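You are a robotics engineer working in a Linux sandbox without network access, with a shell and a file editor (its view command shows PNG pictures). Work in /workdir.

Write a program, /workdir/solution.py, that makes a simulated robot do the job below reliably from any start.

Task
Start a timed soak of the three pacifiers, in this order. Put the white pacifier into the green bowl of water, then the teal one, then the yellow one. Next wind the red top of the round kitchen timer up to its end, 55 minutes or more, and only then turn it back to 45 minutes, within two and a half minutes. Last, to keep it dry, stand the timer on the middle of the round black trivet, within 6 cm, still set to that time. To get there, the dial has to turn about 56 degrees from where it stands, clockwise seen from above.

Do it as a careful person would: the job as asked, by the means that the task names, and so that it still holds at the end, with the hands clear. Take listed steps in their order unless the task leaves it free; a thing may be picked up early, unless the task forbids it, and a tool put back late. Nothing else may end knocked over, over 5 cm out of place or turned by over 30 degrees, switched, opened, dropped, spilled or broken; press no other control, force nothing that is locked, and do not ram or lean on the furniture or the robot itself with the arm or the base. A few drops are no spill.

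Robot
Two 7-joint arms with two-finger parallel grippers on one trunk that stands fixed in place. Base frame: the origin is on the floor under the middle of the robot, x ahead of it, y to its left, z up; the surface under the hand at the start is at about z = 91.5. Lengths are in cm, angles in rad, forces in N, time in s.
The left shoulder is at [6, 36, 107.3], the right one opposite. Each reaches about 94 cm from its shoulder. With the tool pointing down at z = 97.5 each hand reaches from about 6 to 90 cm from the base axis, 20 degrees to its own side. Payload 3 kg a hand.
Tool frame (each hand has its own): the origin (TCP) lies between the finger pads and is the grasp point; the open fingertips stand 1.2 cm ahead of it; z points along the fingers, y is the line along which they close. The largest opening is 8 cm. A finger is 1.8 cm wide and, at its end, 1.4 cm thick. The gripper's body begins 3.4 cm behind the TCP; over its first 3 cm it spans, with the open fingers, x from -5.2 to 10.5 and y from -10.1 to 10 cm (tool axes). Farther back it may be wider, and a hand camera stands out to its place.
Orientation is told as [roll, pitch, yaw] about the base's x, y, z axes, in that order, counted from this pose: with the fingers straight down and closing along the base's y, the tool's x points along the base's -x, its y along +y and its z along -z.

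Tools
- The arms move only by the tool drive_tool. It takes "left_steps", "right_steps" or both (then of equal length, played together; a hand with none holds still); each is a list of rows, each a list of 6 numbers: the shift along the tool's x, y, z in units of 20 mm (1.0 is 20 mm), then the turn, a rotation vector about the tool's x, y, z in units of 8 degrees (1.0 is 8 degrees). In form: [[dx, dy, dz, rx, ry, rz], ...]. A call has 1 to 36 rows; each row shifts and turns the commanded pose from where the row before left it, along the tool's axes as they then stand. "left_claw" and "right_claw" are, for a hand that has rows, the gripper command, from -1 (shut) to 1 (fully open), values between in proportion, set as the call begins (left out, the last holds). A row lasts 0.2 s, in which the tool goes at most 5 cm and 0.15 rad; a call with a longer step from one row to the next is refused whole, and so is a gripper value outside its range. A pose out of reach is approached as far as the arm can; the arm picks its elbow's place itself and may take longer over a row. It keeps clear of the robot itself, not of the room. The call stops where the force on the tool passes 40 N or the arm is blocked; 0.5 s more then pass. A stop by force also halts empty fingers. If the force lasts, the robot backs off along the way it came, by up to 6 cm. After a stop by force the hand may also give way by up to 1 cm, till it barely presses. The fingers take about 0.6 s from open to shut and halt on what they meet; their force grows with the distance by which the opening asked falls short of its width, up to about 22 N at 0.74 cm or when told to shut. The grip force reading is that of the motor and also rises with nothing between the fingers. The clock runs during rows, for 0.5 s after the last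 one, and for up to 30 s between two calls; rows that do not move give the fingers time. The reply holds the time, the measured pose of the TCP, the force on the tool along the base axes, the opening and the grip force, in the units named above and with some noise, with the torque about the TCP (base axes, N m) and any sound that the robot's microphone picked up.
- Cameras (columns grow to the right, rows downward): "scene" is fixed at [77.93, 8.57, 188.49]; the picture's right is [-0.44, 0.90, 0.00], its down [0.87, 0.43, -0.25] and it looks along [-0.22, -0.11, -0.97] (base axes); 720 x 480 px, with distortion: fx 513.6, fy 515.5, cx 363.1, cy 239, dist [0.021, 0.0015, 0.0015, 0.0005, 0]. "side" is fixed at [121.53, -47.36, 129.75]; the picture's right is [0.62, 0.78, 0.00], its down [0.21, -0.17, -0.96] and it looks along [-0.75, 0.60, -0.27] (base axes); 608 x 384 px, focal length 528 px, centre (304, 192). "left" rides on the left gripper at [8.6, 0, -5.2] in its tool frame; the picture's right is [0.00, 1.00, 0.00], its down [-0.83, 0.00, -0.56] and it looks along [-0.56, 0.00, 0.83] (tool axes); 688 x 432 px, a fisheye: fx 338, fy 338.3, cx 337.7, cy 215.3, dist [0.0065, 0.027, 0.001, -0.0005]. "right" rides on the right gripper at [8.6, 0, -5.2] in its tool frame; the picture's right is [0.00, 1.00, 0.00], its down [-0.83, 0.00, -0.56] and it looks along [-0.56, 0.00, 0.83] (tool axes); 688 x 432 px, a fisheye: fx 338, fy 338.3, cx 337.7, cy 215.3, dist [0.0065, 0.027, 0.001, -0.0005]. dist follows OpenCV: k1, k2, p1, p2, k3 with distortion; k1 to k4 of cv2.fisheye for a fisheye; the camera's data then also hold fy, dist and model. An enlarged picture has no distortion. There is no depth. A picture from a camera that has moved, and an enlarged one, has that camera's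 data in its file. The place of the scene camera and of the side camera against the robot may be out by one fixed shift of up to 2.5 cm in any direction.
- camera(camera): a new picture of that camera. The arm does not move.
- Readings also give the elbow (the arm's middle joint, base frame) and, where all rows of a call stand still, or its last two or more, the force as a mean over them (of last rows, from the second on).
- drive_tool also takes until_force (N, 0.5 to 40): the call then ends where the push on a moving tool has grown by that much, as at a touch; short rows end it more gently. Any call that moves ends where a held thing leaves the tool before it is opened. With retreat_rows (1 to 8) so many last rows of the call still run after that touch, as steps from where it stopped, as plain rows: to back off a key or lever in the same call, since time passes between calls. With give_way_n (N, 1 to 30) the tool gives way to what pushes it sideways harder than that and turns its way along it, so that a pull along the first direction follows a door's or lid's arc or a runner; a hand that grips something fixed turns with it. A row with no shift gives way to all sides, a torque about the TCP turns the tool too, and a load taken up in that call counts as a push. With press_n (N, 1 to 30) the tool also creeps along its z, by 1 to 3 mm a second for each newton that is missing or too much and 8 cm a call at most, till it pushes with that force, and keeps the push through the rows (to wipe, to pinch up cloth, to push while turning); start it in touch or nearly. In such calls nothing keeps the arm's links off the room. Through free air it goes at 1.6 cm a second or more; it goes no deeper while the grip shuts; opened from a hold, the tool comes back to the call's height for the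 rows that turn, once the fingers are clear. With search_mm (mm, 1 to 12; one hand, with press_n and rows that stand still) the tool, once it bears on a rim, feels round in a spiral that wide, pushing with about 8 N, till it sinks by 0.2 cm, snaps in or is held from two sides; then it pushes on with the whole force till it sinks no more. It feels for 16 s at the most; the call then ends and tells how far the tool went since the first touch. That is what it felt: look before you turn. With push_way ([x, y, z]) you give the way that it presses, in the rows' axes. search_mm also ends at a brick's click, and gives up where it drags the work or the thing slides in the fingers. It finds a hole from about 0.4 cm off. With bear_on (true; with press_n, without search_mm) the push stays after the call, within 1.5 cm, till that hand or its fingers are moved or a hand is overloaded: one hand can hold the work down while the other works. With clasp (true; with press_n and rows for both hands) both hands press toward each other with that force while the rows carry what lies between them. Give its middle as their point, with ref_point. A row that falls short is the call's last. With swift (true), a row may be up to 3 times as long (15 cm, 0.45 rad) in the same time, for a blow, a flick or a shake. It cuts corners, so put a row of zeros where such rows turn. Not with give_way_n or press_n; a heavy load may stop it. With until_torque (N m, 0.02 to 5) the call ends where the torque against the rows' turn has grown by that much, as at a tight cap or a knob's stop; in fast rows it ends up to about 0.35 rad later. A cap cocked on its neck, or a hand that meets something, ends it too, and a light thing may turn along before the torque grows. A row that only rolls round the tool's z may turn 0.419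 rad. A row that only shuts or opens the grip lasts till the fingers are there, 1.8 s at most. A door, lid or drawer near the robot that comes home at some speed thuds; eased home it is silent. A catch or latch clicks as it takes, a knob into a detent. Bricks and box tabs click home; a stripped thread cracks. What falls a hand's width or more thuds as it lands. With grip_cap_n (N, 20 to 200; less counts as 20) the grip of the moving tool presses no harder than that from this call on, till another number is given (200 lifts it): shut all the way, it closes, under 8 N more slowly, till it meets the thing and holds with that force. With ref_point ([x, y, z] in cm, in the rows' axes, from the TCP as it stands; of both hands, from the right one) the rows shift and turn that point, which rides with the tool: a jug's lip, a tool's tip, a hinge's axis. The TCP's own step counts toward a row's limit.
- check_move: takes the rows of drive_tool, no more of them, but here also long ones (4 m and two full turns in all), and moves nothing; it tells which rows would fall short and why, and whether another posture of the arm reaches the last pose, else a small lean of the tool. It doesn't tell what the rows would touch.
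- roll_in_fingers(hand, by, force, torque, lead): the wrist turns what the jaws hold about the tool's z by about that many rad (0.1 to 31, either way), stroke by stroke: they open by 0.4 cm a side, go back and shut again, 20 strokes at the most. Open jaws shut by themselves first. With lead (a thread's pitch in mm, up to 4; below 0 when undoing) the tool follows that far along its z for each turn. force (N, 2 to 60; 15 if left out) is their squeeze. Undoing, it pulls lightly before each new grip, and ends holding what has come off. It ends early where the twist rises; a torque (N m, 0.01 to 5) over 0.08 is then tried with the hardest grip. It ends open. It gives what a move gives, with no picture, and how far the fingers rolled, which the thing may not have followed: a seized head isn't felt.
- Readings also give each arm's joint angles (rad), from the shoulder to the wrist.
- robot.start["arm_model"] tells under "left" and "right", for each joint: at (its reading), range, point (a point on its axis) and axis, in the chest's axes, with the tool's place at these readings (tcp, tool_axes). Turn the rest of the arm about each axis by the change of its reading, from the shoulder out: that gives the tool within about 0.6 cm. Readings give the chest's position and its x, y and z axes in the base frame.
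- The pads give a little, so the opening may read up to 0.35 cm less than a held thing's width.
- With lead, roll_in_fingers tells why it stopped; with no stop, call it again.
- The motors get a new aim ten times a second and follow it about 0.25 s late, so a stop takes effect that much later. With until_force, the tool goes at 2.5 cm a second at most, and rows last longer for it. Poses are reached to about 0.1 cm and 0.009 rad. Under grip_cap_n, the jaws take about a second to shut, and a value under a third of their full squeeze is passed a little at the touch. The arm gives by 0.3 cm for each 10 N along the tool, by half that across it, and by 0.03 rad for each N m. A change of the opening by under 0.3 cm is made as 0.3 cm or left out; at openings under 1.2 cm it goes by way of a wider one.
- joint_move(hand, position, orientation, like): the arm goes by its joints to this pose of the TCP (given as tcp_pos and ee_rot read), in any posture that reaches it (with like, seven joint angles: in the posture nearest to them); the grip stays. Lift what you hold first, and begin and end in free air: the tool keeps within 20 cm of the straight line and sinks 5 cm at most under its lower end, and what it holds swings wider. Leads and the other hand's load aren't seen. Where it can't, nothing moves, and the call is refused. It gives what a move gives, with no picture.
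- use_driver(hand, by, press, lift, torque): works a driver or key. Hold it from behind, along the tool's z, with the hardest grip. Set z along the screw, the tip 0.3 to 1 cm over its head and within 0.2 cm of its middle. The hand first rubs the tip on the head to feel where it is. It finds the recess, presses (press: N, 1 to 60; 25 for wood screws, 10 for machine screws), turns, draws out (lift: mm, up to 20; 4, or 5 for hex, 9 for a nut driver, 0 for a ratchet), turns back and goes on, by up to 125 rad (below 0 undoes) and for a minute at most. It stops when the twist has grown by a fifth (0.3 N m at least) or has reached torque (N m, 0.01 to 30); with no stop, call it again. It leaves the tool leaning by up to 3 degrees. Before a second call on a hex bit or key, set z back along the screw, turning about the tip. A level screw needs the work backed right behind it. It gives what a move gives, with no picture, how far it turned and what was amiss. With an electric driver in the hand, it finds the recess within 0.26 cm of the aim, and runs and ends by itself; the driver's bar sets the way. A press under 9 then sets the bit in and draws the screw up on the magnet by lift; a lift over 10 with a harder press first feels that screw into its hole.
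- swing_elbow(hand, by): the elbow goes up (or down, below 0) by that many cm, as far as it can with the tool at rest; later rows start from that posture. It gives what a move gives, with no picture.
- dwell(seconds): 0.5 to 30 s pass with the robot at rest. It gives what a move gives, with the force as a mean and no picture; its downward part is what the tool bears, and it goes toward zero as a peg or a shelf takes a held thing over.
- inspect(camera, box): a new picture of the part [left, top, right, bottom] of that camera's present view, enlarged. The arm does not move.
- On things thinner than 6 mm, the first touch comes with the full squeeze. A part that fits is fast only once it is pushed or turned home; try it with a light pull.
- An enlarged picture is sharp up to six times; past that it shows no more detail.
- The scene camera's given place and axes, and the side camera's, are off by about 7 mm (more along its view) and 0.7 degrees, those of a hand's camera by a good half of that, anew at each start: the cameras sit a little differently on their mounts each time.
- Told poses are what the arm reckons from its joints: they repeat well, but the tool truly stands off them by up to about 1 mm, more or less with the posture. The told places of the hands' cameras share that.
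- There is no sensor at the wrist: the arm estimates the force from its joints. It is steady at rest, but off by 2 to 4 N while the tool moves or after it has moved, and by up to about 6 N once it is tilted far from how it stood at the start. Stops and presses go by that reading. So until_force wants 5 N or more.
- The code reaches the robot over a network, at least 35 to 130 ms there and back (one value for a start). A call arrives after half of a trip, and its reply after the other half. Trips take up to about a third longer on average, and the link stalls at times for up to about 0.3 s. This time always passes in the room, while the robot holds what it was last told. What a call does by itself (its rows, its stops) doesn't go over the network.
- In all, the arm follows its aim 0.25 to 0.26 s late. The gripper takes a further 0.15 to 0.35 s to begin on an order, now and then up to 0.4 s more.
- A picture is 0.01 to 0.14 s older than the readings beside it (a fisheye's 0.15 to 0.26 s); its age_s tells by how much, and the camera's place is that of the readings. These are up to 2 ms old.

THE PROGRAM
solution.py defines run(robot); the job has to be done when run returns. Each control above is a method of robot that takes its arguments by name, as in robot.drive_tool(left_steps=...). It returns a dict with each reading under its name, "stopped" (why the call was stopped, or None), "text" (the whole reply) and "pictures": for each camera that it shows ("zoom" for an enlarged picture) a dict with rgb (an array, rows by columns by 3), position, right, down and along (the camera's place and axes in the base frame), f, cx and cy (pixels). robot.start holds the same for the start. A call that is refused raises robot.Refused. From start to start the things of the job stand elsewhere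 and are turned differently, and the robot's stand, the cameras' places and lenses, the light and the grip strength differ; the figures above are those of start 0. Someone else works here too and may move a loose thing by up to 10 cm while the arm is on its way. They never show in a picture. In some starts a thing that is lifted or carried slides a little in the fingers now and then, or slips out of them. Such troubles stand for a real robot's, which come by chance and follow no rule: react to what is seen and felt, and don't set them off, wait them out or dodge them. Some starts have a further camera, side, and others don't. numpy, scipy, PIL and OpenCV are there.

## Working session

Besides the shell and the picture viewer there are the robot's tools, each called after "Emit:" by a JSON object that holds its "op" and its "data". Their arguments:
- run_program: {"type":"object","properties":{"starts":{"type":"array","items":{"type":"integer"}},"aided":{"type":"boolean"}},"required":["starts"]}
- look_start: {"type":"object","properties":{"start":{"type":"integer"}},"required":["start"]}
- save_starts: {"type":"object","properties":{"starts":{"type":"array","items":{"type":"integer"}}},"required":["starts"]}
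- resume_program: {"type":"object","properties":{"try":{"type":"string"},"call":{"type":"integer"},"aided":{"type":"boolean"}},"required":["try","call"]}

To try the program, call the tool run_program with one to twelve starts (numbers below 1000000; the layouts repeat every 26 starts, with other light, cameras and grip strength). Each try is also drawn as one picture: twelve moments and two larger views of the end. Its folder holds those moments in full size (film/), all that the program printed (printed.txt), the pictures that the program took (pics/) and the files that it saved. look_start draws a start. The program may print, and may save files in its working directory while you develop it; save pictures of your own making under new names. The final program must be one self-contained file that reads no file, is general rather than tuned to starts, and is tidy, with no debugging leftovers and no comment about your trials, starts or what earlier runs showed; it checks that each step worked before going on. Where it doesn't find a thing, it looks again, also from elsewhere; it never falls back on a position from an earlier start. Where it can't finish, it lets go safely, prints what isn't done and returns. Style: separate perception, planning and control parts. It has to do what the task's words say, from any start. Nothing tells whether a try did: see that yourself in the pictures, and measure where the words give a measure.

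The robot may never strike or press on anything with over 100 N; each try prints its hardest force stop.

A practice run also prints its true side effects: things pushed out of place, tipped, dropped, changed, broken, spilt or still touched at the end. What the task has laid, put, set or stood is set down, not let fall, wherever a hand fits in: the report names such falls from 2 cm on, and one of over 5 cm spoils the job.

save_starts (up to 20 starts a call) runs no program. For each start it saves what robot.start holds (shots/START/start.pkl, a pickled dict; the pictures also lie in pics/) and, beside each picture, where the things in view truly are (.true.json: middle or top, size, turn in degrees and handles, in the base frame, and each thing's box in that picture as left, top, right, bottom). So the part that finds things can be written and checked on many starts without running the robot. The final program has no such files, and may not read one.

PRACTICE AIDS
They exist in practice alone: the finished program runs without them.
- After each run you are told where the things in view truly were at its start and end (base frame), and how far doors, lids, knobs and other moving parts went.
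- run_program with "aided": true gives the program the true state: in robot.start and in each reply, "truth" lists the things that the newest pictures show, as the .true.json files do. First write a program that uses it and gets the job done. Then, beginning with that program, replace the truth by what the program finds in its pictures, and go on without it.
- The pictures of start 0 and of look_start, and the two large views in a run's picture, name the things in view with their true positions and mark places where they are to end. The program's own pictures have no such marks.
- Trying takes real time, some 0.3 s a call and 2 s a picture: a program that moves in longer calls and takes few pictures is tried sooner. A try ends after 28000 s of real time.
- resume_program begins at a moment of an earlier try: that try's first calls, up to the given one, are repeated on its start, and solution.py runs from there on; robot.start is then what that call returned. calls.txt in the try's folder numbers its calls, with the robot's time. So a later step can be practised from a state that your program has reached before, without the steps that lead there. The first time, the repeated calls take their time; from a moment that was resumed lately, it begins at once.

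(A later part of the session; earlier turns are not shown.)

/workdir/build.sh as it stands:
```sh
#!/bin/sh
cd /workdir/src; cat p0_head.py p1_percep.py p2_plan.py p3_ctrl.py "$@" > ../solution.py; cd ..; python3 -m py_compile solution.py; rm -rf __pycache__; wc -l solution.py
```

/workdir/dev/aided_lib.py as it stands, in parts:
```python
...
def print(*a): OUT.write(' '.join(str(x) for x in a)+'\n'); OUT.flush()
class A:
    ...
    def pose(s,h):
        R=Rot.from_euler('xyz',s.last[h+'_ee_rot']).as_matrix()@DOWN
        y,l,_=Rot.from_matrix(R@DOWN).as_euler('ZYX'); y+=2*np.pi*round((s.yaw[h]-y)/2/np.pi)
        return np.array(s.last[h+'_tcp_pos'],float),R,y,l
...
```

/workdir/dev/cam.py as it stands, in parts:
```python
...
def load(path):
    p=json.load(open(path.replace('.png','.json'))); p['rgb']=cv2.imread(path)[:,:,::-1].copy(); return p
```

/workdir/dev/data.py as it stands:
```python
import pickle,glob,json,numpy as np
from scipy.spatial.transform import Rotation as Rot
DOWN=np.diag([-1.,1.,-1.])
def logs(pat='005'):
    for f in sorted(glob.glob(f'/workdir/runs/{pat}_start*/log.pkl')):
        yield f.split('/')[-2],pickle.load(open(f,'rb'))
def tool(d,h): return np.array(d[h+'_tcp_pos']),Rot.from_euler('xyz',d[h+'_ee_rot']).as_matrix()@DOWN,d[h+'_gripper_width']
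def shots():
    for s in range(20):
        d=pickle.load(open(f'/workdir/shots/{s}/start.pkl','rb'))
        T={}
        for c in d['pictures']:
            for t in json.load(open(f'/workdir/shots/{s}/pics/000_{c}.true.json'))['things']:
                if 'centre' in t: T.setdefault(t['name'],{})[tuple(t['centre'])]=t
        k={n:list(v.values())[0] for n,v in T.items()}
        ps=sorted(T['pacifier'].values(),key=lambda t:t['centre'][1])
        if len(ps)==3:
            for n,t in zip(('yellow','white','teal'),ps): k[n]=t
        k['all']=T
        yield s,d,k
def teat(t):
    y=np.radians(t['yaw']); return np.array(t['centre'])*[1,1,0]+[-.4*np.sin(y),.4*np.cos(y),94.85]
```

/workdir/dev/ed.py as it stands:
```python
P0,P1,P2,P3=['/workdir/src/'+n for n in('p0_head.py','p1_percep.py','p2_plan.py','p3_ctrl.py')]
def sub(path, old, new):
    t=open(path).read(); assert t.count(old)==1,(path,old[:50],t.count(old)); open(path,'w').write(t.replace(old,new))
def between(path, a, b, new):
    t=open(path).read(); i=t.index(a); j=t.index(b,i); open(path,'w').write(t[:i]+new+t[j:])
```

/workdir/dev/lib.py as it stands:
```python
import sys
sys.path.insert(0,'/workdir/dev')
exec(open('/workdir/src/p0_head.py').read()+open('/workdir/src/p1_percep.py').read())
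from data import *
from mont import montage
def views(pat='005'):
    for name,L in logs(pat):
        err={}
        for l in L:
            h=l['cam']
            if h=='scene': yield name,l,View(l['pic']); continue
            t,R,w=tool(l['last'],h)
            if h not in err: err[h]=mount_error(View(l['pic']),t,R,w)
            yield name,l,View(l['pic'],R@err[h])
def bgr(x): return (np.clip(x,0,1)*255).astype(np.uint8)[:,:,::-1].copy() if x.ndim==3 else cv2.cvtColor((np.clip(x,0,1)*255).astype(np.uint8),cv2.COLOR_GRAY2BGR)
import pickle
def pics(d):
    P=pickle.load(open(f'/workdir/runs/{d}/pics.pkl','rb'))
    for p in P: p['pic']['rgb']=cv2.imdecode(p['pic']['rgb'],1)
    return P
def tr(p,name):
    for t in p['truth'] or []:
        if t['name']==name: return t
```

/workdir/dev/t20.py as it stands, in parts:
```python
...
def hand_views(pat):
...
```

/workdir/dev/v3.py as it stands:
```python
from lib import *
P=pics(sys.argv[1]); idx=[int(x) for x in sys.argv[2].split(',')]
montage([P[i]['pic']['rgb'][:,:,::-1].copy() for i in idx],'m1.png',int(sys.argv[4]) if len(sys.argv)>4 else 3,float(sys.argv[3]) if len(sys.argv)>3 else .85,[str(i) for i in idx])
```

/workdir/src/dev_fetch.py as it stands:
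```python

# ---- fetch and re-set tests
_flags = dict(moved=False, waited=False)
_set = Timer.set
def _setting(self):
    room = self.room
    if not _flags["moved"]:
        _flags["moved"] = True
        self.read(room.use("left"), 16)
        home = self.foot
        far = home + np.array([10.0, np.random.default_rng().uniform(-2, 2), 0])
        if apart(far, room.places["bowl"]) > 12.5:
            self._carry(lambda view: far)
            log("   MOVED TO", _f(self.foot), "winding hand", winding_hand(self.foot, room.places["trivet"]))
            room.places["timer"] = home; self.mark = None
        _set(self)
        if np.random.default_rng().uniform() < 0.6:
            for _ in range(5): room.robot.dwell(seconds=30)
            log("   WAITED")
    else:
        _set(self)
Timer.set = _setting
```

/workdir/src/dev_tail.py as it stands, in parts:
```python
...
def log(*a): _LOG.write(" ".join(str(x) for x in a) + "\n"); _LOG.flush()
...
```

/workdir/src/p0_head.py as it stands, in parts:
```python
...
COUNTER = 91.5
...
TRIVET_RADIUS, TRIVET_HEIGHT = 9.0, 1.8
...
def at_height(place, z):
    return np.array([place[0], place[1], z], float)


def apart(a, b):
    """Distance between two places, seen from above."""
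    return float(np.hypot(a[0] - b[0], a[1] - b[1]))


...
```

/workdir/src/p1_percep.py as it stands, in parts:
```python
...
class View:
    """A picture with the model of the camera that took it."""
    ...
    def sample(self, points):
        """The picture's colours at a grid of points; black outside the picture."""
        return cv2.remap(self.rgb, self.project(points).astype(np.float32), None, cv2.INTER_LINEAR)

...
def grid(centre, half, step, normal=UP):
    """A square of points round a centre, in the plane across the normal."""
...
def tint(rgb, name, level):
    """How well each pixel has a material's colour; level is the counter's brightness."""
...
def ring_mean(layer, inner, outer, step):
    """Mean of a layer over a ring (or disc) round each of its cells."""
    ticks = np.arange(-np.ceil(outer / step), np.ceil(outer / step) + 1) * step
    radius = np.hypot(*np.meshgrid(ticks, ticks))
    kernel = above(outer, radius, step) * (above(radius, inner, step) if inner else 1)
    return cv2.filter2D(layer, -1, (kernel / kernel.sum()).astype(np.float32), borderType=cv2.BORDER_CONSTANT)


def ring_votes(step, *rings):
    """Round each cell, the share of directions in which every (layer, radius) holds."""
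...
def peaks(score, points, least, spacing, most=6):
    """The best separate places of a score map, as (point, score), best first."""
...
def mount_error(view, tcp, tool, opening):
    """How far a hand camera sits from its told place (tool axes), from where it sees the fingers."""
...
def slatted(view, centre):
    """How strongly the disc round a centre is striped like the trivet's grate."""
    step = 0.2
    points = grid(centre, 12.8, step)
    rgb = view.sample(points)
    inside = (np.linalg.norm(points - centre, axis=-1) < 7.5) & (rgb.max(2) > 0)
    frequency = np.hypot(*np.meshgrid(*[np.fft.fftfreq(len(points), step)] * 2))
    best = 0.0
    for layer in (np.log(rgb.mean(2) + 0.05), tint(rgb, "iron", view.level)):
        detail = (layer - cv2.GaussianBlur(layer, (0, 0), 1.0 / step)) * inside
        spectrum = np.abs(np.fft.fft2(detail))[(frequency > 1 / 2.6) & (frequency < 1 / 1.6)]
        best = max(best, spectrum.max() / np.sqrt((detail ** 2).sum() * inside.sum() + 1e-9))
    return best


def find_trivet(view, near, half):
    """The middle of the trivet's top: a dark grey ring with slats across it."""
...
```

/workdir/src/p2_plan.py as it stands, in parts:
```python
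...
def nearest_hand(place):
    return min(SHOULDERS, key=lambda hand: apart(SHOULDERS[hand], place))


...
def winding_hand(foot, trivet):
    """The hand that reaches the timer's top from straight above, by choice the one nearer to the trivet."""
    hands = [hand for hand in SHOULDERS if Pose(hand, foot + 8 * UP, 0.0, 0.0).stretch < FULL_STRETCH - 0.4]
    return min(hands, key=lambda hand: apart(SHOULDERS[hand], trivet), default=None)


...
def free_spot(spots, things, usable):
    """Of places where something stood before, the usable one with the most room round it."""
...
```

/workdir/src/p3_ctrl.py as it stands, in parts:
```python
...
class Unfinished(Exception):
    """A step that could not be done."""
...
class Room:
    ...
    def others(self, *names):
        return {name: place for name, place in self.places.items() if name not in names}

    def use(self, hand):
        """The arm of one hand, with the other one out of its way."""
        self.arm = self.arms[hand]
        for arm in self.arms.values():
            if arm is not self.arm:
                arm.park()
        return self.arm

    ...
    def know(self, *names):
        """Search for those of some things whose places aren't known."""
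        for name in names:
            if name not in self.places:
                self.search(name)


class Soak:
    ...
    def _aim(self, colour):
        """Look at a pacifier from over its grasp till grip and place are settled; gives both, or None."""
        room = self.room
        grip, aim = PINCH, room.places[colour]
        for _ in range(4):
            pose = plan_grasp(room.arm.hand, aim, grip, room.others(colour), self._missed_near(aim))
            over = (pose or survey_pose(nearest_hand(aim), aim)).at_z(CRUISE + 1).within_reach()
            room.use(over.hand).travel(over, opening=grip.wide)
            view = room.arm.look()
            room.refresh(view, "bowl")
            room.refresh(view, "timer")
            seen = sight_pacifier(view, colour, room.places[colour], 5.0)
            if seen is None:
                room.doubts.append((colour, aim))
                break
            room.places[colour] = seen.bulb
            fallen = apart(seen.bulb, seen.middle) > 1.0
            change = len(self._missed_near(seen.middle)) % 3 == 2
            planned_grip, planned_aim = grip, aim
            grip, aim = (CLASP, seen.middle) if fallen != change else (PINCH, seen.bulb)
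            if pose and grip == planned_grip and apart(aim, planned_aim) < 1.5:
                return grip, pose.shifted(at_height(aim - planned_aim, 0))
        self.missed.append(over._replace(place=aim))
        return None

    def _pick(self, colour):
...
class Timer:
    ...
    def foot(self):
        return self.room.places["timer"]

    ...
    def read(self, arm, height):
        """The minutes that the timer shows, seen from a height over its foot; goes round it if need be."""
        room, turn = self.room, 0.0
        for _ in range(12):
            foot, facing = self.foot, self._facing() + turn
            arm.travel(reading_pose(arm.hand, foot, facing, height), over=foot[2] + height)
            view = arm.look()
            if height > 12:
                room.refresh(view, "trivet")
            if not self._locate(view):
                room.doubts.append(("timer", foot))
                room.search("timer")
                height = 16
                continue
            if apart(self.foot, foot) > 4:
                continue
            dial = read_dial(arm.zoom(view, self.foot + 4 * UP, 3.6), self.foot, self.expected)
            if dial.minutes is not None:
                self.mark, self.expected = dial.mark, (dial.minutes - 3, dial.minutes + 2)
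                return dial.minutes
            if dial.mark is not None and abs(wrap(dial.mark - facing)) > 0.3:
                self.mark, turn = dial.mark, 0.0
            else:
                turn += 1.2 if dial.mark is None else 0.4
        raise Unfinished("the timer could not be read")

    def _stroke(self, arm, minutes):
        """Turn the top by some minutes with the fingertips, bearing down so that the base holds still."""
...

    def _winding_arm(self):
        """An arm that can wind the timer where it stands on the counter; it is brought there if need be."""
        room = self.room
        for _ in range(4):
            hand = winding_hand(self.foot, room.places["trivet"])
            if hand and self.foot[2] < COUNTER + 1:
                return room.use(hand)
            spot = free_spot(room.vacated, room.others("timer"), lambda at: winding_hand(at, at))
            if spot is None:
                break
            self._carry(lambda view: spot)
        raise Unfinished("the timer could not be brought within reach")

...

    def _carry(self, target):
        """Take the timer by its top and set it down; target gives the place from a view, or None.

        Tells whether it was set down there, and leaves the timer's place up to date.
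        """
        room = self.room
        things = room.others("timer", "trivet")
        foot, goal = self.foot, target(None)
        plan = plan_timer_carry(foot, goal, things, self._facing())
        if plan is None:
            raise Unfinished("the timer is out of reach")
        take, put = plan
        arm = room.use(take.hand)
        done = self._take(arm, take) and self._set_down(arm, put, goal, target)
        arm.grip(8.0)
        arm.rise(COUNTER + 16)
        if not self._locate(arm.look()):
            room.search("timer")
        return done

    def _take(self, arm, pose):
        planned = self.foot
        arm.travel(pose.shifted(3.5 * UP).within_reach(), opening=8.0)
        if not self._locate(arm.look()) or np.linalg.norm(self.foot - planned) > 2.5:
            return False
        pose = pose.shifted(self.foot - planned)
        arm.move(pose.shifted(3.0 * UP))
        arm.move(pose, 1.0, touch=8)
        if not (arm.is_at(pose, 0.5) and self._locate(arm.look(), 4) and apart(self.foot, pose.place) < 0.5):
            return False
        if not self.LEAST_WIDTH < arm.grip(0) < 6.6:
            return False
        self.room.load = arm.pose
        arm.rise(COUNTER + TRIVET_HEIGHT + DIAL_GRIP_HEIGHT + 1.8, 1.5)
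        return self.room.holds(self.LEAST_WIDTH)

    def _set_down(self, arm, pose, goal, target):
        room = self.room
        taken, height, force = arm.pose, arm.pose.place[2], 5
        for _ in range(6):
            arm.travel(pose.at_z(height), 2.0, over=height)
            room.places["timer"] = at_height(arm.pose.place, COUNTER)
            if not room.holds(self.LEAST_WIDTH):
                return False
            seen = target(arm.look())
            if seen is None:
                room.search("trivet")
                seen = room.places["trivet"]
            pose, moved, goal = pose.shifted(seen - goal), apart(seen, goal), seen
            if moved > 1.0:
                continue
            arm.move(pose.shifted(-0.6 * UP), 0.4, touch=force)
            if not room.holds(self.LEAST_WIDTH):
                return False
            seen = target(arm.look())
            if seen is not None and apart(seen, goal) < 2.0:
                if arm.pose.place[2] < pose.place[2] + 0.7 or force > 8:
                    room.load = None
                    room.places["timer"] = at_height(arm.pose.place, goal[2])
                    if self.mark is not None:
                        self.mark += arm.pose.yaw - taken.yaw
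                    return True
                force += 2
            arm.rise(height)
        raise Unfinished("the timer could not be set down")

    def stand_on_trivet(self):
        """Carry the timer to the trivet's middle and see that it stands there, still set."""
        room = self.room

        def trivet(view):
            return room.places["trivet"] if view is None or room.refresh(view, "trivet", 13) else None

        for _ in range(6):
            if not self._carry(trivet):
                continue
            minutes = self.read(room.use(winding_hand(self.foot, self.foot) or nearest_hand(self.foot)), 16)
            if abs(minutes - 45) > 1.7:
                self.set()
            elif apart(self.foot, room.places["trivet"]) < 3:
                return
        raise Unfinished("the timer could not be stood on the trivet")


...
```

```bash
cd /workdir; for s in 1 5; do echo "=== $s"; grep -n "" runs/018_start$s/log.txt | sed -n '/>> set/,$p' | cut -c1-190 | head -150 | grep -v "mount_error" ; done | head -230
```

```text
=== 1
125:125.8 >> set 
126:131.7 >> read l 16
127:   pic22 call89 left  
129:137.4 find trivet [72.83 15.66 93.30] 12 -> (([72.81 15.55 93.30], 0.78))
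130:137.4 fit_cap [82.90 -1.82 91.50] -> ([83.18 -0.86 91.50], 0.63)
131:137.4 fit_cap [80.90 -3.45 93.30] -> ([81.18 -2.21 93.30], 0.47)
132:   pic23 call93 left  
133:147.6 find trivet [72.81 15.55 93.30] 12 -> (([73.07 16.20 93.30], 0.91))
134:147.6 fit_cap [82.99 -0.83 91.50] -> ([83.14 -0.67 91.50], 0.79)
135:147.6 fit_cap [82.48 -1.67 93.30] -> ([82.94 -1.72 93.30], 0.46)
136:   pic24 call94 zoom dial 45.87 
137:147.6 read_dial [83.14 -0.67 91.50] (43.67, 48.67) -> (None, None)
138:   pic25 call96 left  
139:150.0 find trivet [73.07 16.20 93.30] 12 -> (([73.09 16.34 93.30], 0.94))
140:150.0 fit_cap [83.18 -0.40 91.50] -> ([83.10 -0.63 91.50], 0.99)
141:150.0 fit_cap [83.44 0.73 93.30] -> ([83.80 0.57 93.30], 0.45)
142:   pic26 call97 zoom dial 45.82 
143:150.0 read_dial [83.10 -0.63 91.50] (43.67, 48.67) -> (46.14, 0.56)
144:150.0 read l 16 -> 46.14
145:150.0 >> _carry 
146:   pic27 call102 right  
147:162.0 fit_cap [83.24 -1.06 91.50] -> ([83.05 -1.17 91.50], 1.00)
148:162.0 fit_cap [84.22 -0.56 93.30] -> ([84.45 -1.12 93.30], 0.36)
149:165.0 move r <r [83.05 -1.17 96.50] y3.57 l0.35> 1.00 touch=8 -> True at <r [83.08 -1.16 96.54] y3.57 l0.35> w7.95
150:   pic28 call105 right  
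151:165.0 fit_cap [83.39 -0.94 91.50] -> ([83.03 -1.09 91.50], 0.79)
152:165.0 fit_cap [84.77 -0.31 93.30] -> ([83.67 -0.25 93.30], 0.28)
153:166.8 grip r 0 -> 6.15
154:   pic29 call111 right  
155:   STOP call 112 stopped in row 12 (right hand): the force on the tool changed by as mu [-1.3, 0.2, -0.7] [-1.7, -2.9, -1.6]
156:181.2 move r <r [67.90 -28.05 95.90] y-1.70 l0.35> 0.40 touch=5 -> False at <r [67.91 -28.02 96.57] y-1.70 l0.35> w6.15
157:   pic30 call113 right  
158:182.2 grip r 8.00 -> 7.95
159:   pic31 call116 right  
160:184.2 fit_cap [67.91 -27.92 91.50] -> ([67.89 -28.05 91.50], 0.99)
161:184.2 fit_cap [68.00 -27.29 93.30] -> ([68.20 -27.68 93.30], 0.43)
162:184.2 _carry  -> True
163:184.2 >> _stroke r 11.96
164:   STOP call 119 stopped in row 4 (right hand): the force on the tool changed by as muc [-0.7, 0.9, -1.1] [0.1, 0.5, 0.5]
165:190.0 move r <r [67.89 -28.05 98.00] y-0.45 l0.00> 0.40 touch=6 -> False at <r [67.86 -28.00 98.62] y-0.45 l0.00> w5.16
166:   pic32 call120 right  
167:190.0 fit_cap [67.74 -28.05 91.50] -> ([67.99 -28.10 91.50], 0.94)
168:190.0 fit_cap [65.64 -27.01 93.30] -> ([65.26 -26.20 93.30], 0.29)
169:193.7 press_and_roll r 1.25 28 -> None at <r [68.02 -28.05 98.53] y-1.70 l0.00> w5.28 [0.401, 0.333, -0.3, 1.866, 0.12, 0.962, 1.747]
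170:196.0 >> read r 8
171:   pic33 call125 right  
172:197.0 fit_cap [67.99 -27.91 91.50] -> ([67.99 -28.15 91.50], 0.99)
173:197.0 fit_cap [67.97 -25.14 93.30] -> ([67.62 -24.48 93.30], 0.33)
174:   pic34 call126 zoom dial 56.82 
175:197.0 read_dial [67.99 -28.15 91.50] (43.14, 60.10) -> (56.83, 1.49)
176:197.0 read r 8 -> 56.83
177:197.0 >> _stroke r -11.43
178:   STOP call 128 stopped in row 5 (right hand): the force on the tool changed by as muc [-1.2, 0.6, -1.8] [0.4, -1.8, 0.6]
179:199.7 move r <r [67.99 -28.15 98.00] y-1.57 l0.00> 0.40 touch=6 -> False at <r [67.99 -28.18 98.60] y-1.57 l-0.00> w5.16
180:   pic35 call129 right  
181:199.7 fit_cap [68.00 -27.95 91.50] -> ([68.00 -28.13 91.50], 0.99)
182:199.7 fit_cap [67.99 -25.62 93.30] -> ([68.13 -24.75 93.30], 0.28)
183:203.1 press_and_roll r -1.20 28 -> None at <r [68.15 -27.97 98.55] y-0.37 l-0.01> w5.22 [0.237, 0.321, -0.117, 1.873, 0.033, 0.942, 0.482]
184:205.4 >> read r 8
185:   pic36 call134 right  
186:208.2 fit_cap [67.92 -28.01 91.50] -> ([67.92 -28.23 91.50], 1.00)
187:208.2 fit_cap [68.14 -25.16 93.30] -> ([67.83 -24.50 93.30], 0.32)
188:   pic37 call135 zoom dial 45.48 
189:208.2 read_dial [67.92 -28.23 91.50] (42.40, 58.83) -> (45.47, 1.51)
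190:208.2 read r 8 -> 45.47
191:   WAITED
192:361.2 >> _carry 
193:   pic38 call144 right  
194:364.5 fit_cap [67.96 -27.98 91.50] -> ([67.94 -28.17 91.50], 1.00)
195:364.5 fit_cap [68.09 -26.93 93.30] -> ([68.65 -27.02 93.30], 0.36)
196:367.6 move r <r [67.94 -28.17 96.50] y-1.71 l0.35> 1.00 touch=8 -> True at <r [67.99 -28.20 96.49] y-1.70 l0.35> w7.95
197:   pic39 call147 right  
198:367.6 fit_cap [67.96 -27.79 91.50] -> ([67.92 -28.15 91.50], 0.80)
199:367.6 fit_cap [68.17 -26.29 93.30] -> ([68.53 -27.32 93.30], 0.28)
200:369.4 grip r 0 -> 6.15
201:   pic40 call153 right  
202:381.2 find trivet [73.09 16.34 93.30] 13 -> ()
203:381.2 >> search trivet
204:   pic41 call156 right  kit[72.6, 16.0, 110.3]t6
205:384.0 find trivet [73.09 16.34 93.30] 20 -> (([72.84 15.90 93.30], 0.69))
206:   STOP call 158 stopped in row 20 (right hand): the force on the tool changed by as mu [-1.6, -0.1, -2.2] [0.0, -1.1, -0.2]
207:393.4 move r <r [72.84 15.90 97.70] y3.80 l0.35> 0.40 touch=5 -> False at <r [72.74 16.02 98.27] y3.81 l0.36> w6.15
208:   pic42 call159 right  
209:393.4 find trivet [72.84 15.90 93.30] 13 -> ()
210:   pic43 call162 right  
211:395.4 find trivet [72.84 15.90 93.30] 13 -> (([72.83 15.84 93.30], 0.67))
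212:   STOP call 163 stopped in row 7 (right hand): the force on the tool changed by as muc [-1.6, 0.1, -2.4] [-1.0, -1.6, 1.4]
213:397.4 move r <r [72.83 15.84 97.70] y3.80 l0.35> 0.40 touch=5 -> False at <r [72.86 15.90 98.32] y3.80 l0.35> w6.15
214:   pic44 call164 right  
215:397.4 find trivet [72.83 15.84 93.30] 13 -> ()
216:   pic45 call167 right  
217:399.4 find trivet [72.83 15.84 93.30] 13 -> (([72.85 15.80 93.30], 0.67))
218:   STOP call 168 stopped in row 7 (right hand): the force on the tool changed by as muc [-1.4, 0.2, -2.6] [0.7, -1.0, 1.7]
219:401.5 move r <r [72.85 15.80 97.70] y3.80 l0.35> 0.40 touch=5 -> False at <r [72.82 15.80 98.29] y3.81 l0.35> w6.15
220:   pic46 call169 right  
221:401.5 find trivet [72.85 15.80 93.30] 13 -> ()
222:   pic47 call172 right  
223:403.6 find trivet [72.85 15.80 93.30] 13 -> (([72.82 15.81 93.30], 0.67))
224:   STOP call 173 stopped in row 6 (right hand): the force on the tool changed by as muc [-1.5, -0.1, -2.7] [-0.2, -3.0, -2.4]
225:405.5 move r <r [72.82 15.81 97.70] y3.80 l0.35> 0.40 touch=5 -> False at <r [72.85 15.87 98.28] y3.80 l0.35> w6.15
226:   pic48 call174 right  
227:405.5 find trivet [72.82 15.81 93.30] 13 -> ()
228:   pic49 call177 right  
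229:407.5 find trivet [72.82 15.81 93.30] 13 -> (([72.82 15.83 93.30], 0.67))
230:   STOP call 178 stopped in row 6 (right hand): the force on the tool changed by as muc [-1.4, -0.1, -2.6] [0.5, -1.2, -2.5]
231:409.4 move r <r [72.82 15.83 97.70] y3.80 l0.35> 0.40 touch=5 -> False at <r [72.79 15.84 98.29] y3.80 l0.35> w6.15
232:   pic50 call179 right  
233:409.4 find trivet [72.82 15.83 93.30] 13 -> ()
234:   pic51 call182 right  
235:411.5 find trivet [72.82 15.83 93.30] 13 -> (([72.81 15.80 93.30], 0.67))
236:   STOP call 183 stopped in row 7 (right hand): the force on the tool changed by as muc [-1.1, -0.2, -3.1] [-0.7, -0.7, -1.4]
237:413.5 move r <r [72.81 15.80 97.70] y3.80 l0.35> 0.40 touch=5 -> False at <r [72.79 15.83 98.28] y3.81 l0.35> w6.15
238:   pic52 call184 right  
239:413.5 find trivet [72.81 15.80 93.30] 13 -> ()
240:414.6 >> unload <r [68.00 -28.20 96.48] y-1.70 l0.35>
241:   STOP call 190 stopped in row 14 (right hand): the force on the tool changed by as mu [-0.6, 0.7, -1.5] [-1.2, -2.2, -1.5]
242:429.7 move r <r [68.00 -28.20 96.18] y-1.70 l0.35> 0.50 touch=6 -> False at <r [67.93 -28.14 96.47] y-1.70 l0.35> w6.15
243:430.9 grip r 8.00 -> 7.95
244:END 435.4 cpu 7.9
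=== 5
131:127.7 >> set 
132:127.7 >> read l 16
133:   pic23 call90 left  
134:137.8 find trivet [67.46 15.49 93.30] 12 -> (([67.52 15.76 93.30], 0.87))
135:137.8 fit_cap [77.88 1.83 91.50] -> ([78.20 2.11 91.50], 0.86)
136:137.8 fit_cap [76.52 -0.26 93.30] -> ([77.26 0.05 93.30], 0.44)
137:   pic24 call94 left  
138:148.0 find trivet [67.52 15.76 93.30] 12 -> (([67.57 15.73 93.30], 0.91))
139:148.0 fit_cap [78.03 1.88 91.50] -> ([78.01 2.07 91.50], 0.99)
140:148.0 fit_cap [78.12 0.84 93.30] -> ([78.52 0.92 93.30], 0.45)
141:   pic25 call95 zoom dial 45.95 
142:148.0 read_dial [78.01 2.07 91.50] (43.54, 48.54) -> (None, None)
143:   pic26 call97 left  
144:150.7 find trivet [67.57 15.73 93.30] 12 -> (([67.54 15.84 93.30], 0.92))
145:150.7 fit_cap [78.08 2.23 91.50] -> ([77.93 2.02 91.50], 0.99)
146:150.7 fit_cap [78.98 3.28 93.30] -> ([78.55 3.42 93.30], 0.45)
147:   pic27 call98 zoom dial 45.90 
148:150.7 read_dial [77.93 2.02 91.50] (43.54, 48.54) -> (None, None)
149:   pic28 call100 left  
150:153.8 find trivet [67.54 15.84 93.30] 12 -> (([67.57 15.93 93.30], 0.98))
151:153.8 fit_cap [78.04 2.33 91.50] -> ([78.02 1.99 91.50], 0.95)
152:153.8 fit_cap [78.19 4.55 93.30] -> ([77.77 4.06 93.30], 0.47)
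153:   pic29 call101 zoom dial 45.85 
154:153.8 read_dial [78.02 1.99 91.50] (43.54, 48.54) -> (None, None)
155:   pic30 call103 left  
156:156.9 find trivet [67.57 15.93 93.30] 12 -> (([67.43 15.81 93.30], 0.73))
157:156.9 fit_cap [77.83 2.08 91.50] -> ([78.20 1.91 91.50], 0.94)
158:156.9 fit_cap [75.88 3.10 93.30] -> ([76.10 2.53 93.30], 0.46)
159:   pic31 call104 zoom dial 45.80 
160:156.9 read_dial [78.20 1.91 91.50] (43.54, 48.54) -> (None, None)
161:   pic32 call106 left  
162:160.0 find trivet [67.43 15.81 93.30] 12 -> (([67.68 15.60 93.30], 0.88))
163:160.0 fit_cap [77.96 1.77 91.50] -> ([78.20 1.99 91.50], 0.95)
164:160.0 fit_cap [76.24 0.27 93.30] -> ([76.39 0.92 93.30], 0.46)
165:   pic33 call107 zoom dial 45.75 
166:160.0 read_dial [78.20 1.99 91.50] (43.54, 48.54) -> (None, None)
167:   pic34 call110 left  
168:168.8 find trivet [67.68 15.60 93.30] 12 -> (([67.52 15.56 93.30], 0.89))
169:168.8 fit_cap [77.95 1.65 91.50] -> ([77.97 1.91 91.50], 0.98)
170:168.8 fit_cap [77.80 0.22 93.30] -> ([77.40 0.40 93.30], 0.44)
171:   pic35 call111 zoom dial 45.60 
172:168.8 read_dial [77.97 1.91 91.50] (43.54, 48.54) -> (None, None)
173:   pic36 call113 left  
174:171.1 find trivet [67.52 15.56 93.30] 12 -> (([67.60 15.85 93.30], 0.94))
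175:171.1 fit_cap [78.11 2.20 91.50] -> ([77.94 2.09 91.50], 0.99)
176:171.1 fit_cap [78.89 2.75 93.30] -> ([79.05 2.32 93.30], 0.43)
177:   pic37 call114 zoom dial 45.57 
178:171.1 read_dial [77.94 2.09 91.50] (43.54, 48.54) -> (None, None)
179:   pic38 call116 left  
180:174.2 find trivet [67.60 15.85 93.30] 12 -> (([67.58 15.94 93.30], 0.95))
181:174.2 fit_cap [78.06 2.35 91.50] -> ([78.00 2.03 91.50], 0.95)
182:174.2 fit_cap [78.51 4.54 93.30] -> ([78.82 4.01 93.30], 0.46)
183:   pic39 call117 zoom dial 45.52 
184:174.2 read_dial [78.00 2.03 91.50] (43.54, 48.54) -> (None, None)
185:   pic40 call119 left  
186:177.3 find trivet [67.58 15.94 93.30] 12 -> (([67.39 15.91 93.30], 0.64))
187:177.3 fit_cap [77.88 2.13 91.50] -> ([78.12 1.91 91.50], 0.95)
188:177.3 fit_cap [76.24 3.70 93.30] -> ([76.93 3.58 93.30], 0.45)
189:   pic41 call120 zoom dial 45.47 
190:177.3 read_dial [78.12 1.91 91.50] (43.54, 48.54) -> (None, None)
191:   pic42 call122 left  
192:180.4 find trivet [67.39 15.91 93.30] 12 -> (([67.60 15.65 93.30], 0.94))
193:180.4 fit_cap [77.93 1.90 91.50] -> ([78.23 2.03 91.50], 0.95)
194:180.4 fit_cap [75.91 0.89 93.30] -> ([76.23 1.48 93.30], 0.46)
195:   pic43 call123 zoom dial 45.42 
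196:180.4 read_dial [78.23 2.03 91.50] (43.54, 48.54) -> (None, None)
197:   pic44 call125 left  
198:183.1 find trivet [67.60 15.65 93.30] 12 -> (([67.62 15.84 93.30], 0.91))
199:183.1 fit_cap [78.01 1.89 91.50] -> ([78.16 2.13 91.50], 0.97)
200:183.1 fit_cap [77.03 0.34 93.30] -> ([76.91 0.89 93.30], 0.44)
201:   pic45 call126 zoom dial 45.37 
202:183.1 read_dial [78.16 2.13 91.50] (43.54, 48.54) -> (None, None)
203:END 188.7 cpu 7.0
```

```bash
cd /workdir/dev; python3 v3.py 018_start1 40,41,42,43 0.8 2
```

```text
(no output)
```

View /workdir/dev/m1.png

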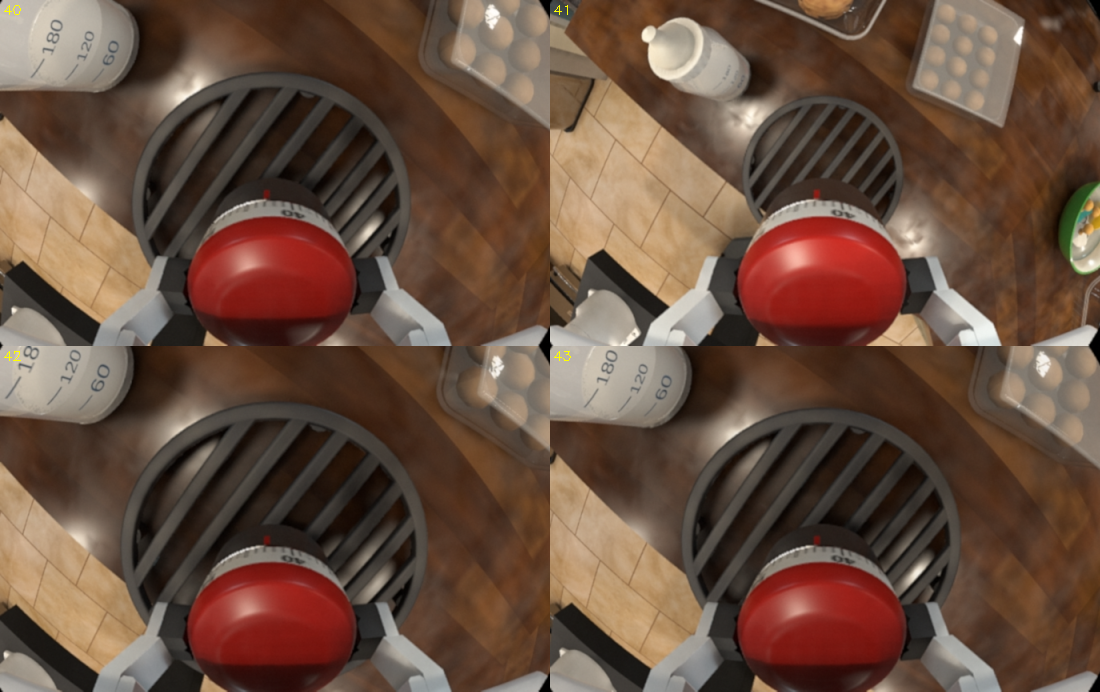

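```bash
cd /workdir/dev; cat t20.py | head -30; cat > t40.py <<'EOF'
from lib import *
import glob, os
from scipy.spatial.transform import Rotation
DOWN = np.diag([-1.0, 1.0, -1.0])
out=[]
for d in sorted(glob.glob('/workdir/runs/01[5678]_start*')):
    d=os.path.basename(d); P=pics(d); err={}
    for i,p in enumerate(P):
        h=p['cam']
        if h not in('left','right'): continue
        l=p['last']; R=Rotation.from_euler('xyz',l[h+'_ee_rot']).as_matrix()@DOWN; t=np.array(l[h+'_tcp_pos']); w=l[h+'_gripper_width']
        if h not in err and w>3.5:
            e=mount_error(View(p['pic']),t,R,w)
            if e is not None: err[h]=e
        tv=[x for x in p['truth'] or [] if x['name']=='trivet']
        if not tv or not 5.6<w<6.6: continue
        c=np.array(tv[0].get('top',tv[0].get('centre')),float); c[2]=93.3
        if apart(c,t)>12: continue
        q=dict(p['pic'])
        out.append((d,i,q,R@err.get(h,np.zeros(3)),c,t))
pickle.dump(out,open('T.pkl','wb')); print(len(out))
for d,i,q,e,c,t in out:
    v=View(q,e); print(d,i,np.round(t[2],1),'slat %.2f'%slatted(v,c), [round(s,2) for _,s in find_trivet(v,c,13)])
EOF
python3 t40.py | awk '{print $5, $0}' | sort -n | head -40
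```

```text
from lib import *
import glob
def hand_views(pat):
    for d in sorted(glob.glob(f'/workdir/runs/{pat}_start*')):
        d=d.split('/')[-1]; P=pics(d); err={}
        for i,p in enumerate(P):
            h=p['cam']
            if h not in('left','right'): continue
            t,R,w=tool(p['last'],h)
            if h not in err and w>3.5:
                e=mount_error(View(p['pic']),t,R,w)
                if e is not None: err[h]=e
            if h in err: yield d,i,p,View(p['pic'],R@err[h]),t,w
if __name__=='__main__':
    out=[]
    for d,i,p,v,t,w in hand_views('01[1]'):
        bowl=tr(p,'cereal bowl')
        for q in p['truth']:
            if q['name']=='pacifier' and q['tilt']>8 and q['centre'][2]<94.2 and t[2]>97.5:
                c=np.array(q['centre'])
                if apart(c,t)<20: out.append((d,i,q,v))
    print(len(out))
    ims=[];lab=[];last=None
    for d,i,q,v in out:
        key=(d,round(q['tilt']/10),round(q['centre'][0]/2),round(q['centre'][1]/2),tuple(np.round(v.origin/2)))
        if key in (last or []): continue
        last=(last or [])+[key]
        c=np.array(q['centre']); g=grid(c,5,0.05); im=bgr(v.sample(g)); cv2.circle(im,(100,100),3,(255,0,0),-1); ims.append(im); lab.append(f"{d[9:]} {i} t{q['tilt']} {v.origin[2]:.0f}")
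    montage(ims[:60],'m1.png',10,0.9,lab); print(len(ims))
0.30 018_start1 42 98.3 slat 0.30 []
0.31 018_start1 40 99.9 slat 0.31 []
0.31 018_start1 44 98.3 slat 0.31 []
0.32 018_start1 48 98.3 slat 0.32 []
0.32 018_start1 50 98.3 slat 0.32 []
0.32 018_start1 52 98.3 slat 0.32 []
0.33 018_start1 46 98.3 slat 0.33 [0.67]
0.36 018_start1 43 100.0 slat 0.36 [0.66]
0.36 018_start1 45 100.1 slat 0.36 [0.64]
0.37 016_start55 31 100.1 slat 0.37 [0.42]
0.37 016_start55 32 98.3 slat 0.37 [0.45]
0.37 018_start1 47 100.0 slat 0.37 [0.66]
0.37 018_start1 49 100.0 slat 0.37 [0.66]
0.37 018_start1 51 100.0 slat 0.37 [0.66]
0.39 015_start34 30 100.0 slat 0.39 [0.69]
0.39 018_start11 63 98.3 slat 0.39 [0.64]
0.40 015_start4 32 98.3 slat 0.40 [0.71]
0.40 016_start52 27 100.2 slat 0.40 [0.65]
0.40 016_start61 27 100.1 slat 0.40 [0.61]
0.41 016_start65 30 98.4 slat 0.41 [0.7]
0.42 015_start10 35 98.3 slat 0.42 [0.61]
0.42 015_start11 30 100.1 slat 0.42 [0.71]
0.42 015_start11 31 98.8 slat 0.42 [0.71]
0.42 015_start14 23 100.1 slat 0.42 [0.71]
0.42 015_start2 24 100.0 slat 0.42 [0.7]
0.42 015_start2 25 98.3 slat 0.42 [0.67]
0.42 015_start7 23 100.1 slat 0.42 [0.72]
0.42 016_start18 23 100.1 slat 0.42 [0.73]
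0.42 016_start52 28 98.2 slat 0.42 [0.64]
0.42 016_start53 24 98.3 slat 0.42 [0.73]
0.42 018_start11 62 100.0 slat 0.42 [0.68]
0.42 018_start3 42 100.0 slat 0.42 [0.75]
0.43 015_start12 30 98.8 slat 0.43 [0.7]
0.43 015_start34 32 98.2 slat 0.43 [0.69]
0.43 015_start4 31 100.2 slat 0.43 [0.77]
0.43 015_start8 25 100.2 slat 0.43 [0.7]
0.43 016_start18 24 98.3 slat 0.43 [0.7]
0.43 016_start36 31 100.1 slat 0.43 [0.73]
0.43 016_start45 24 100.2 slat 0.43 [0.73]
0.43 016_start45 25 98.3 slat 0.43 [0.71]
```

```bash
cd /workdir/dev; cat > t41.py <<'EOF'
from lib import *
from t20 import hand_views
import glob, os
def sl2(view, centre):
    step = 0.2
    points = grid(centre, 12.8, step)
    rgb = view.sample(points)
    free = ring_mean(tint(rgb, "red", view.level), 0, 2.0, step) < 0.15
    inside = (np.linalg.norm(points - centre, axis=-1) < 7.5) & (rgb.max(2) > 0) & free
    frequency = np.hypot(*np.meshgrid(*[np.fft.fftfreq(len(points), step)] * 2))
    best = 0.0
    for layer in (np.log(rgb.mean(2) + 0.05), tint(rgb, "iron", view.level)):
        detail = (layer - cv2.GaussianBlur(layer, (0, 0), 1.0 / step)) * inside
        spectrum = np.abs(np.fft.fft2(detail))[(frequency > 1 / 2.6) & (frequency < 1 / 1.6)]
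        best = max(best, spectrum.max() / np.sqrt((detail ** 2).sum() * inside.sum() + 1e-9))
    return best, inside.mean()
T=pickle.load(open('T.pkl','rb'))
r=[]
for d,i,q,e,c,t in T:
    v=View(q,e); r.append((sl2(v,c)[0],slatted(v,c),d,i))
for x in sorted(r)[:14]: print('%.2f %.2f'%x[:2],x[2:])
# negatives and other positives
neg=[];pos=[]
def cands(view,near,half):
    step = 0.2
    points = grid(at_height(near, COUNTER + TRIVET_HEIGHT), half + TRIVET_RADIUS + 2, step)
    iron = tint(view.sample(points), "iron", view.level)
    votes = ring_votes(step, (iron, TRIVET_RADIUS - 0.45), (1 - 0.7 * iron, TRIVET_RADIUS + 0.7))
    return peaks(votes, points, 0.25, 9.0)
for d,i,p,v,t,w in hand_views('01[56]'):
    tv=[x for x in p['truth'] or [] if x['name']=='trivet']
    if not tv: continue
    c=np.array(tv[0].get('top',tv[0].get('centre')),float)
    if apart(c,t)>30: continue
    for q,s in cands(v,c,13):
        (pos if apart(q,c)<2 else neg).append((sl2(v,q)[0],slatted(v,q),s,apart(q,c),d,i))
print('pos',len(pos)); 
for x in sorted(pos)[:8]: print('%.2f %.2f s%.2f d%.1f'%x[:4],x[4:])
print('neg',len(neg))
for x in sorted(neg)[::-1][:10]: print('%.2f %.2f s%.2f d%.1f'%x[:4],x[4:])
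EOF
python3 t41.py
```

```text
0.45 0.37 ('016_start55', 31)
0.47 0.37 ('016_start55', 32)
0.48 0.40 ('016_start52', 27)
0.48 0.39 ('018_start11', 63)
0.48 0.42 ('018_start3', 42)
0.48 0.43 ('015_start4', 31)
0.48 0.42 ('018_start11', 62)
0.48 0.40 ('015_start4', 32)
0.49 0.39 ('015_start34', 30)
0.49 0.43 ('016_start53', 23)
0.49 0.40 ('016_start61', 27)
0.49 0.45 ('015_start10', 34)
0.49 0.43 ('016_start65', 29)
0.50 0.41 ('016_start65', 30)
pos 230
0.34 0.34 s0.37 d0.5 ('015_start4', 27)
0.35 0.35 s0.40 d0.6 ('015_start4', 24)
0.42 0.42 s0.33 d1.2 ('016_start52', 5)
0.44 0.44 s0.51 d0.3 ('015_start2', 20)
0.45 0.45 s0.48 d0.3 ('015_start2', 17)
0.46 0.37 s0.42 d0.1 ('016_start55', 31)
0.46 0.46 s0.54 d0.9 ('016_start18', 5)
0.46 0.46 s0.40 d0.3 ('015_start10', 29)
neg 862
1.00 0.11 s0.30 d9.7 ('015_start10', 35)
0.93 0.09 s0.31 d10.2 ('016_start36', 31)
0.72 0.11 s0.31 d10.7 ('016_start58', 26)
0.61 0.12 s0.34 d11.1 ('016_start57', 27)
0.60 0.13 s0.46 d10.1 ('016_start65', 30)
0.60 0.60 s0.30 d5.5 ('016_start58', 18)
0.59 0.11 s0.39 d9.8 ('015_start4', 32)
0.59 0.17 s0.39 d10.8 ('016_start52', 28)
0.58 0.11 s0.35 d10.7 ('015_start7', 23)
0.57 0.54 s0.31 d2.2 ('016_start61', 26)
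```

```bash
cd /workdir/dev; sed -i 's/np.sqrt((detail \*\* 2).sum() \* inside.sum() + 1e-9))/np.sqrt((detail ** 2).sum() * max(inside.sum(), 80 \/ step ** 2) + 1e-9))/' t41.py; python3 t41.py
```

```text
0.45 0.37 ('016_start55', 31)
0.47 0.37 ('016_start55', 32)
0.48 0.40 ('016_start52', 27)
0.48 0.39 ('018_start11', 63)
0.48 0.42 ('018_start3', 42)
0.48 0.43 ('015_start4', 31)
0.48 0.42 ('018_start11', 62)
0.48 0.40 ('015_start4', 32)
0.49 0.39 ('015_start34', 30)
0.49 0.43 ('016_start53', 23)
0.49 0.40 ('016_start61', 27)
0.49 0.45 ('015_start10', 34)
0.49 0.43 ('016_start65', 29)
0.50 0.41 ('016_start65', 30)
pos 230
0.34 0.34 s0.37 d0.5 ('015_start4', 27)
0.35 0.35 s0.40 d0.6 ('015_start4', 24)
0.37 0.48 s0.30 d0.7 ('016_start52', 26)
0.42 0.42 s0.33 d1.2 ('016_start52', 5)
0.44 0.44 s0.51 d0.3 ('015_start2', 20)
0.45 0.53 s0.28 d0.7 ('016_start58', 25)
0.45 0.45 s0.48 d0.3 ('015_start2', 17)
0.46 0.37 s0.42 d0.1 ('016_start55', 31)
neg 862
0.57 0.54 s0.31 d2.2 ('016_start61', 26)
0.56 0.56 s0.33 d2.4 ('016_start36', 16)
0.56 0.56 s0.35 d2.3 ('016_start53', 19)
0.55 0.60 s0.30 d5.5 ('016_start58', 18)
0.54 0.53 s0.26 d2.0 ('015_start17', 26)
0.53 0.52 s0.40 d3.4 ('016_start18', 15)
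0.52 0.48 s0.43 d3.6 ('016_start53', 16)
0.51 0.45 s0.43 d6.0 ('015_start34', 22)
0.51 0.51 s0.33 d2.5 ('016_start58', 19)
0.50 0.50 s0.29 d2.2 ('015_start7', 22)
```

```bash
cd /workdir/dev; cat > e40.py <<'EOF'
from ed import *
sub(P1,'''    """How strongly the disc round a centre is striped like the trivet's grate."""''',
'''    """How strongly the disc round a centre is striped like the trivet's grate, where the timer doesn't hide it."""''')
sub(P1,'''    inside = (np.linalg.norm(points - centre, axis=-1) < 7.5) & (rgb.max(2) > 0)
''','''    hidden = (ring_mean(tint(rgb, "red", view.level), 0, 2.0, step) > 0.15) | (rgb.max(2) == 0)
    inside = (np.linalg.norm(points - centre, axis=-1) < 7.5) & ~hidden
    cells = max(inside.sum(), 80 / step ** 2)
''')
sub(P1,'(detail ** 2).sum() * inside.sum() + 1e-9','(detail ** 2).sum() * cells + 1e-9')
sub(P3,'''            if seen is not None and apart(seen, goal) < 2.0:
                if arm.pose.place[2] < pose.place[2] + 0.7 or force > 8:
''','''            if seen is None or apart(seen, goal) < 2.0:
                if (seen is not None and arm.pose.place[2] < pose.place[2] + 0.7) or force > 8:
''')
sub(P3,'DIAL_GRIP_HEIGHT + 1.8, 1.5)','DIAL_GRIP_HEIGHT + 1.0, 1.5)')
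sub(P3,'''        """The minutes that the timer shows, seen from a height over its foot; goes round it if need be."""
        room, turn = self.room, 0.0
        for _ in range(12):''','''        """The minutes that the timer shows, seen from a height over its foot, or None; goes round it if need be."""
        room, turn = self.room, 0.0
        for _ in range(10):''')
sub(P3,'''        raise Unfinished("the timer could not be read")
''','''        return None
''')
between(P3,'    def _winding_arm(self):','    def _carry(self','''    def _fetch(self):
        """Bring the timer to a free place on the counter where a hand can wind it and look at it from all sides."""
        room = self.room
        spot = free_spot(room.vacated, room.others("timer"),
                         lambda at: winding_hand(at, at) and apart(at, self.foot) > 3)
        if spot is None:
            raise Unfinished("the timer could not be brought within reach")
        self._carry(lambda view: spot)

    def _hand(self):
        return winding_hand(self.foot, self.room.places["trivet"])

    def _first_reading(self):
        return self.read(self.room.use(self._hand() or nearest_hand(self.foot)), 16)

    def set(self):
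        """Wind the top up to its end, then turn it back to 45 minutes."""
        room = self.room
        room.know("timer", "trivet")
        minutes = self._first_reading()
        room.vacated.append(self.foot)
        for _ in range(14):
            if minutes is not None:
                if minutes > 56.7 and self.wound_at is None:
                    self.wound_at = room.arm.time
                if self.wound_at is not None and room.arm.time - self.wound_at > 140:
                    self.wound_at = None
                if self.wound_at is not None and 44.8 < minutes < 46.1:
                    return
            if minutes is None or self._hand() is None or self.foot[2] > COUNTER + 1:
                self._fetch()
                minutes = self._first_reading()
            else:
                arm = room.use(self._hand())
                self._stroke(arm, (58.1 if self.wound_at is None else 45.4) - minutes)
                minutes = self.read(arm, 8)
        raise Unfinished("the timer could not be set")

''')
sub(P3,'''            minutes = self.read(room.use(winding_hand(self.foot, self.foot) or nearest_hand(self.foot)), 16)
            if abs(minutes - 45) > 1.7:''','''            minutes = self._first_reading()
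            if minutes is None or abs(minutes - 45) > 1.7:''')
EOF
python3 e40.py; cd ..; git diff 2>/dev/null | head -0; sed -n '/^    def read/,/^    def _carry/p' src/p3_ctrl.py
```

```text
    def read(self, arm, height):
        """The minutes that the timer shows, seen from a height over its foot, or None; goes round it if need be."""
        room, turn = self.room, 0.0
        for _ in range(10):
            foot, facing = self.foot, self._facing() + turn
            arm.travel(reading_pose(arm.hand, foot, facing, height), over=foot[2] + height)
            view = arm.look()
            if height > 12:
                room.refresh(view, "trivet")
            if not self._locate(view):
                room.doubts.append(("timer", foot))
                room.search("timer")
                height = 16
                continue
            if apart(self.foot, foot) > 4:
                continue
            dial = read_dial(arm.zoom(view, self.foot + 4 * UP, 3.6), self.foot, self.expected)
            if dial.minutes is not None:
                self.mark, self.expected = dial.mark, (dial.minutes - 3, dial.minutes + 2)
                return dial.minutes
            if dial.mark is not None and abs(wrap(dial.mark - facing)) > 0.3:
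                self.mark, turn = dial.mark, 0.0
            else:
                turn += 1.2 if dial.mark is None else 0.4
        return None

    def _stroke(self, arm, minutes):
        """Turn the top by some minutes with the fingertips, bearing down so that the base holds still."""
        turn = float(np.clip(np.radians(6 * minutes), -1.5, 1.5))
        foot = self.foot
        pose = Pose(arm.hand, foot + 8 * UP, stroke_yaw(arm.hand, foot, turn, arm.pose.yaw), 0.0)
        if not arm.travel(pose, opening=5.2, over=pose.place[2]):
            return
        arm.move(pose.at_z(foot[2] + 6.5), 0.4, touch=6)
        touching = abs(arm.pose.place[2] - foot[2] - 7.1) < 0.45
        if touching and self._locate(arm.look(), 4) and apart(self.foot, arm.pose.place) < 0.35:
            arm.press_and_roll(turn, 28)
            low, high = self.expected
            self.expected = (low + min(minutes, 0), high + max(minutes, 0))
        arm.move(arm.pose.at_z(foot[2] + 8.4), 1.0)

    def _fetch(self):
        """Bring the timer to a free place on the counter where a hand can wind it and look at it from all sides."""
        room = self.room
        spot = free_spot(room.vacated, room.others("timer"),
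                         lambda at: winding_hand(at, at) and apart(at, self.foot) > 3)
        if spot is None:
            raise Unfinished("the timer could not be brought within reach")
        self._carry(lambda view: spot)

    def _hand(self):
        return winding_hand(self.foot, self.room.places["trivet"])

    def _first_reading(self):
        return self.read(self.room.use(self._hand() or nearest_hand(self.foot)), 16)

    def set(self):
        """Wind the top up to its end, then turn it back to 45 minutes."""
        room = self.room
        room.know("timer", "trivet")
        minutes = self._first_reading()
        room.vacated.append(self.foot)
        for _ in range(14):
            if minutes is not None:
                if minutes > 56.7 and self.wound_at is None:
                    self.wound_at = room.arm.time
                if self.wound_at is not None and room.arm.time - self.wound_at > 140:
                    self.wound_at = None
                if self.wound_at is not None and 44.8 < minutes < 46.1:
                    return
            if minutes is None or self._hand() is None or self.foot[2] > COUNTER + 1:
                self._fetch()
                minutes = self._first_reading()
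            else:
                arm = room.use(self._hand())
                self._stroke(arm, (58.1 if self.wound_at is None else 45.4) - minutes)
                minutes = self.read(arm, 8)
        raise Unfinished("the timer could not be set")

    def _carry(self, target):
```

```bash
cd /workdir/dev; cat > e41.py <<'EOF'
from ed import *
sub(P3,'''            if minutes is None or abs(minutes - 45) > 1.7:
                self.set()
            elif apart(self.foot, room.places["trivet"]) < 3:
                return
''','''            if minutes is not None and abs(minutes - 45) > 1.7:
                self.set()
            elif apart(self.foot, room.places["trivet"]) < 3:
                if minutes is None:
                    raise Unfinished("the timer could not be read on the trivet")
                return
''')
EOF
python3 e41.py; cd ..; sed -i 's/< 0.6:/< 0.2:/; s/if apart(far, room.places\["bowl"\]) > 12.5/if apart(far, room.places["bowl"]) > 12.0/' src/dev_fetch.py; ./build.sh dev_tail.py dev_fetch.py
```

```text
1310 solution.py
```

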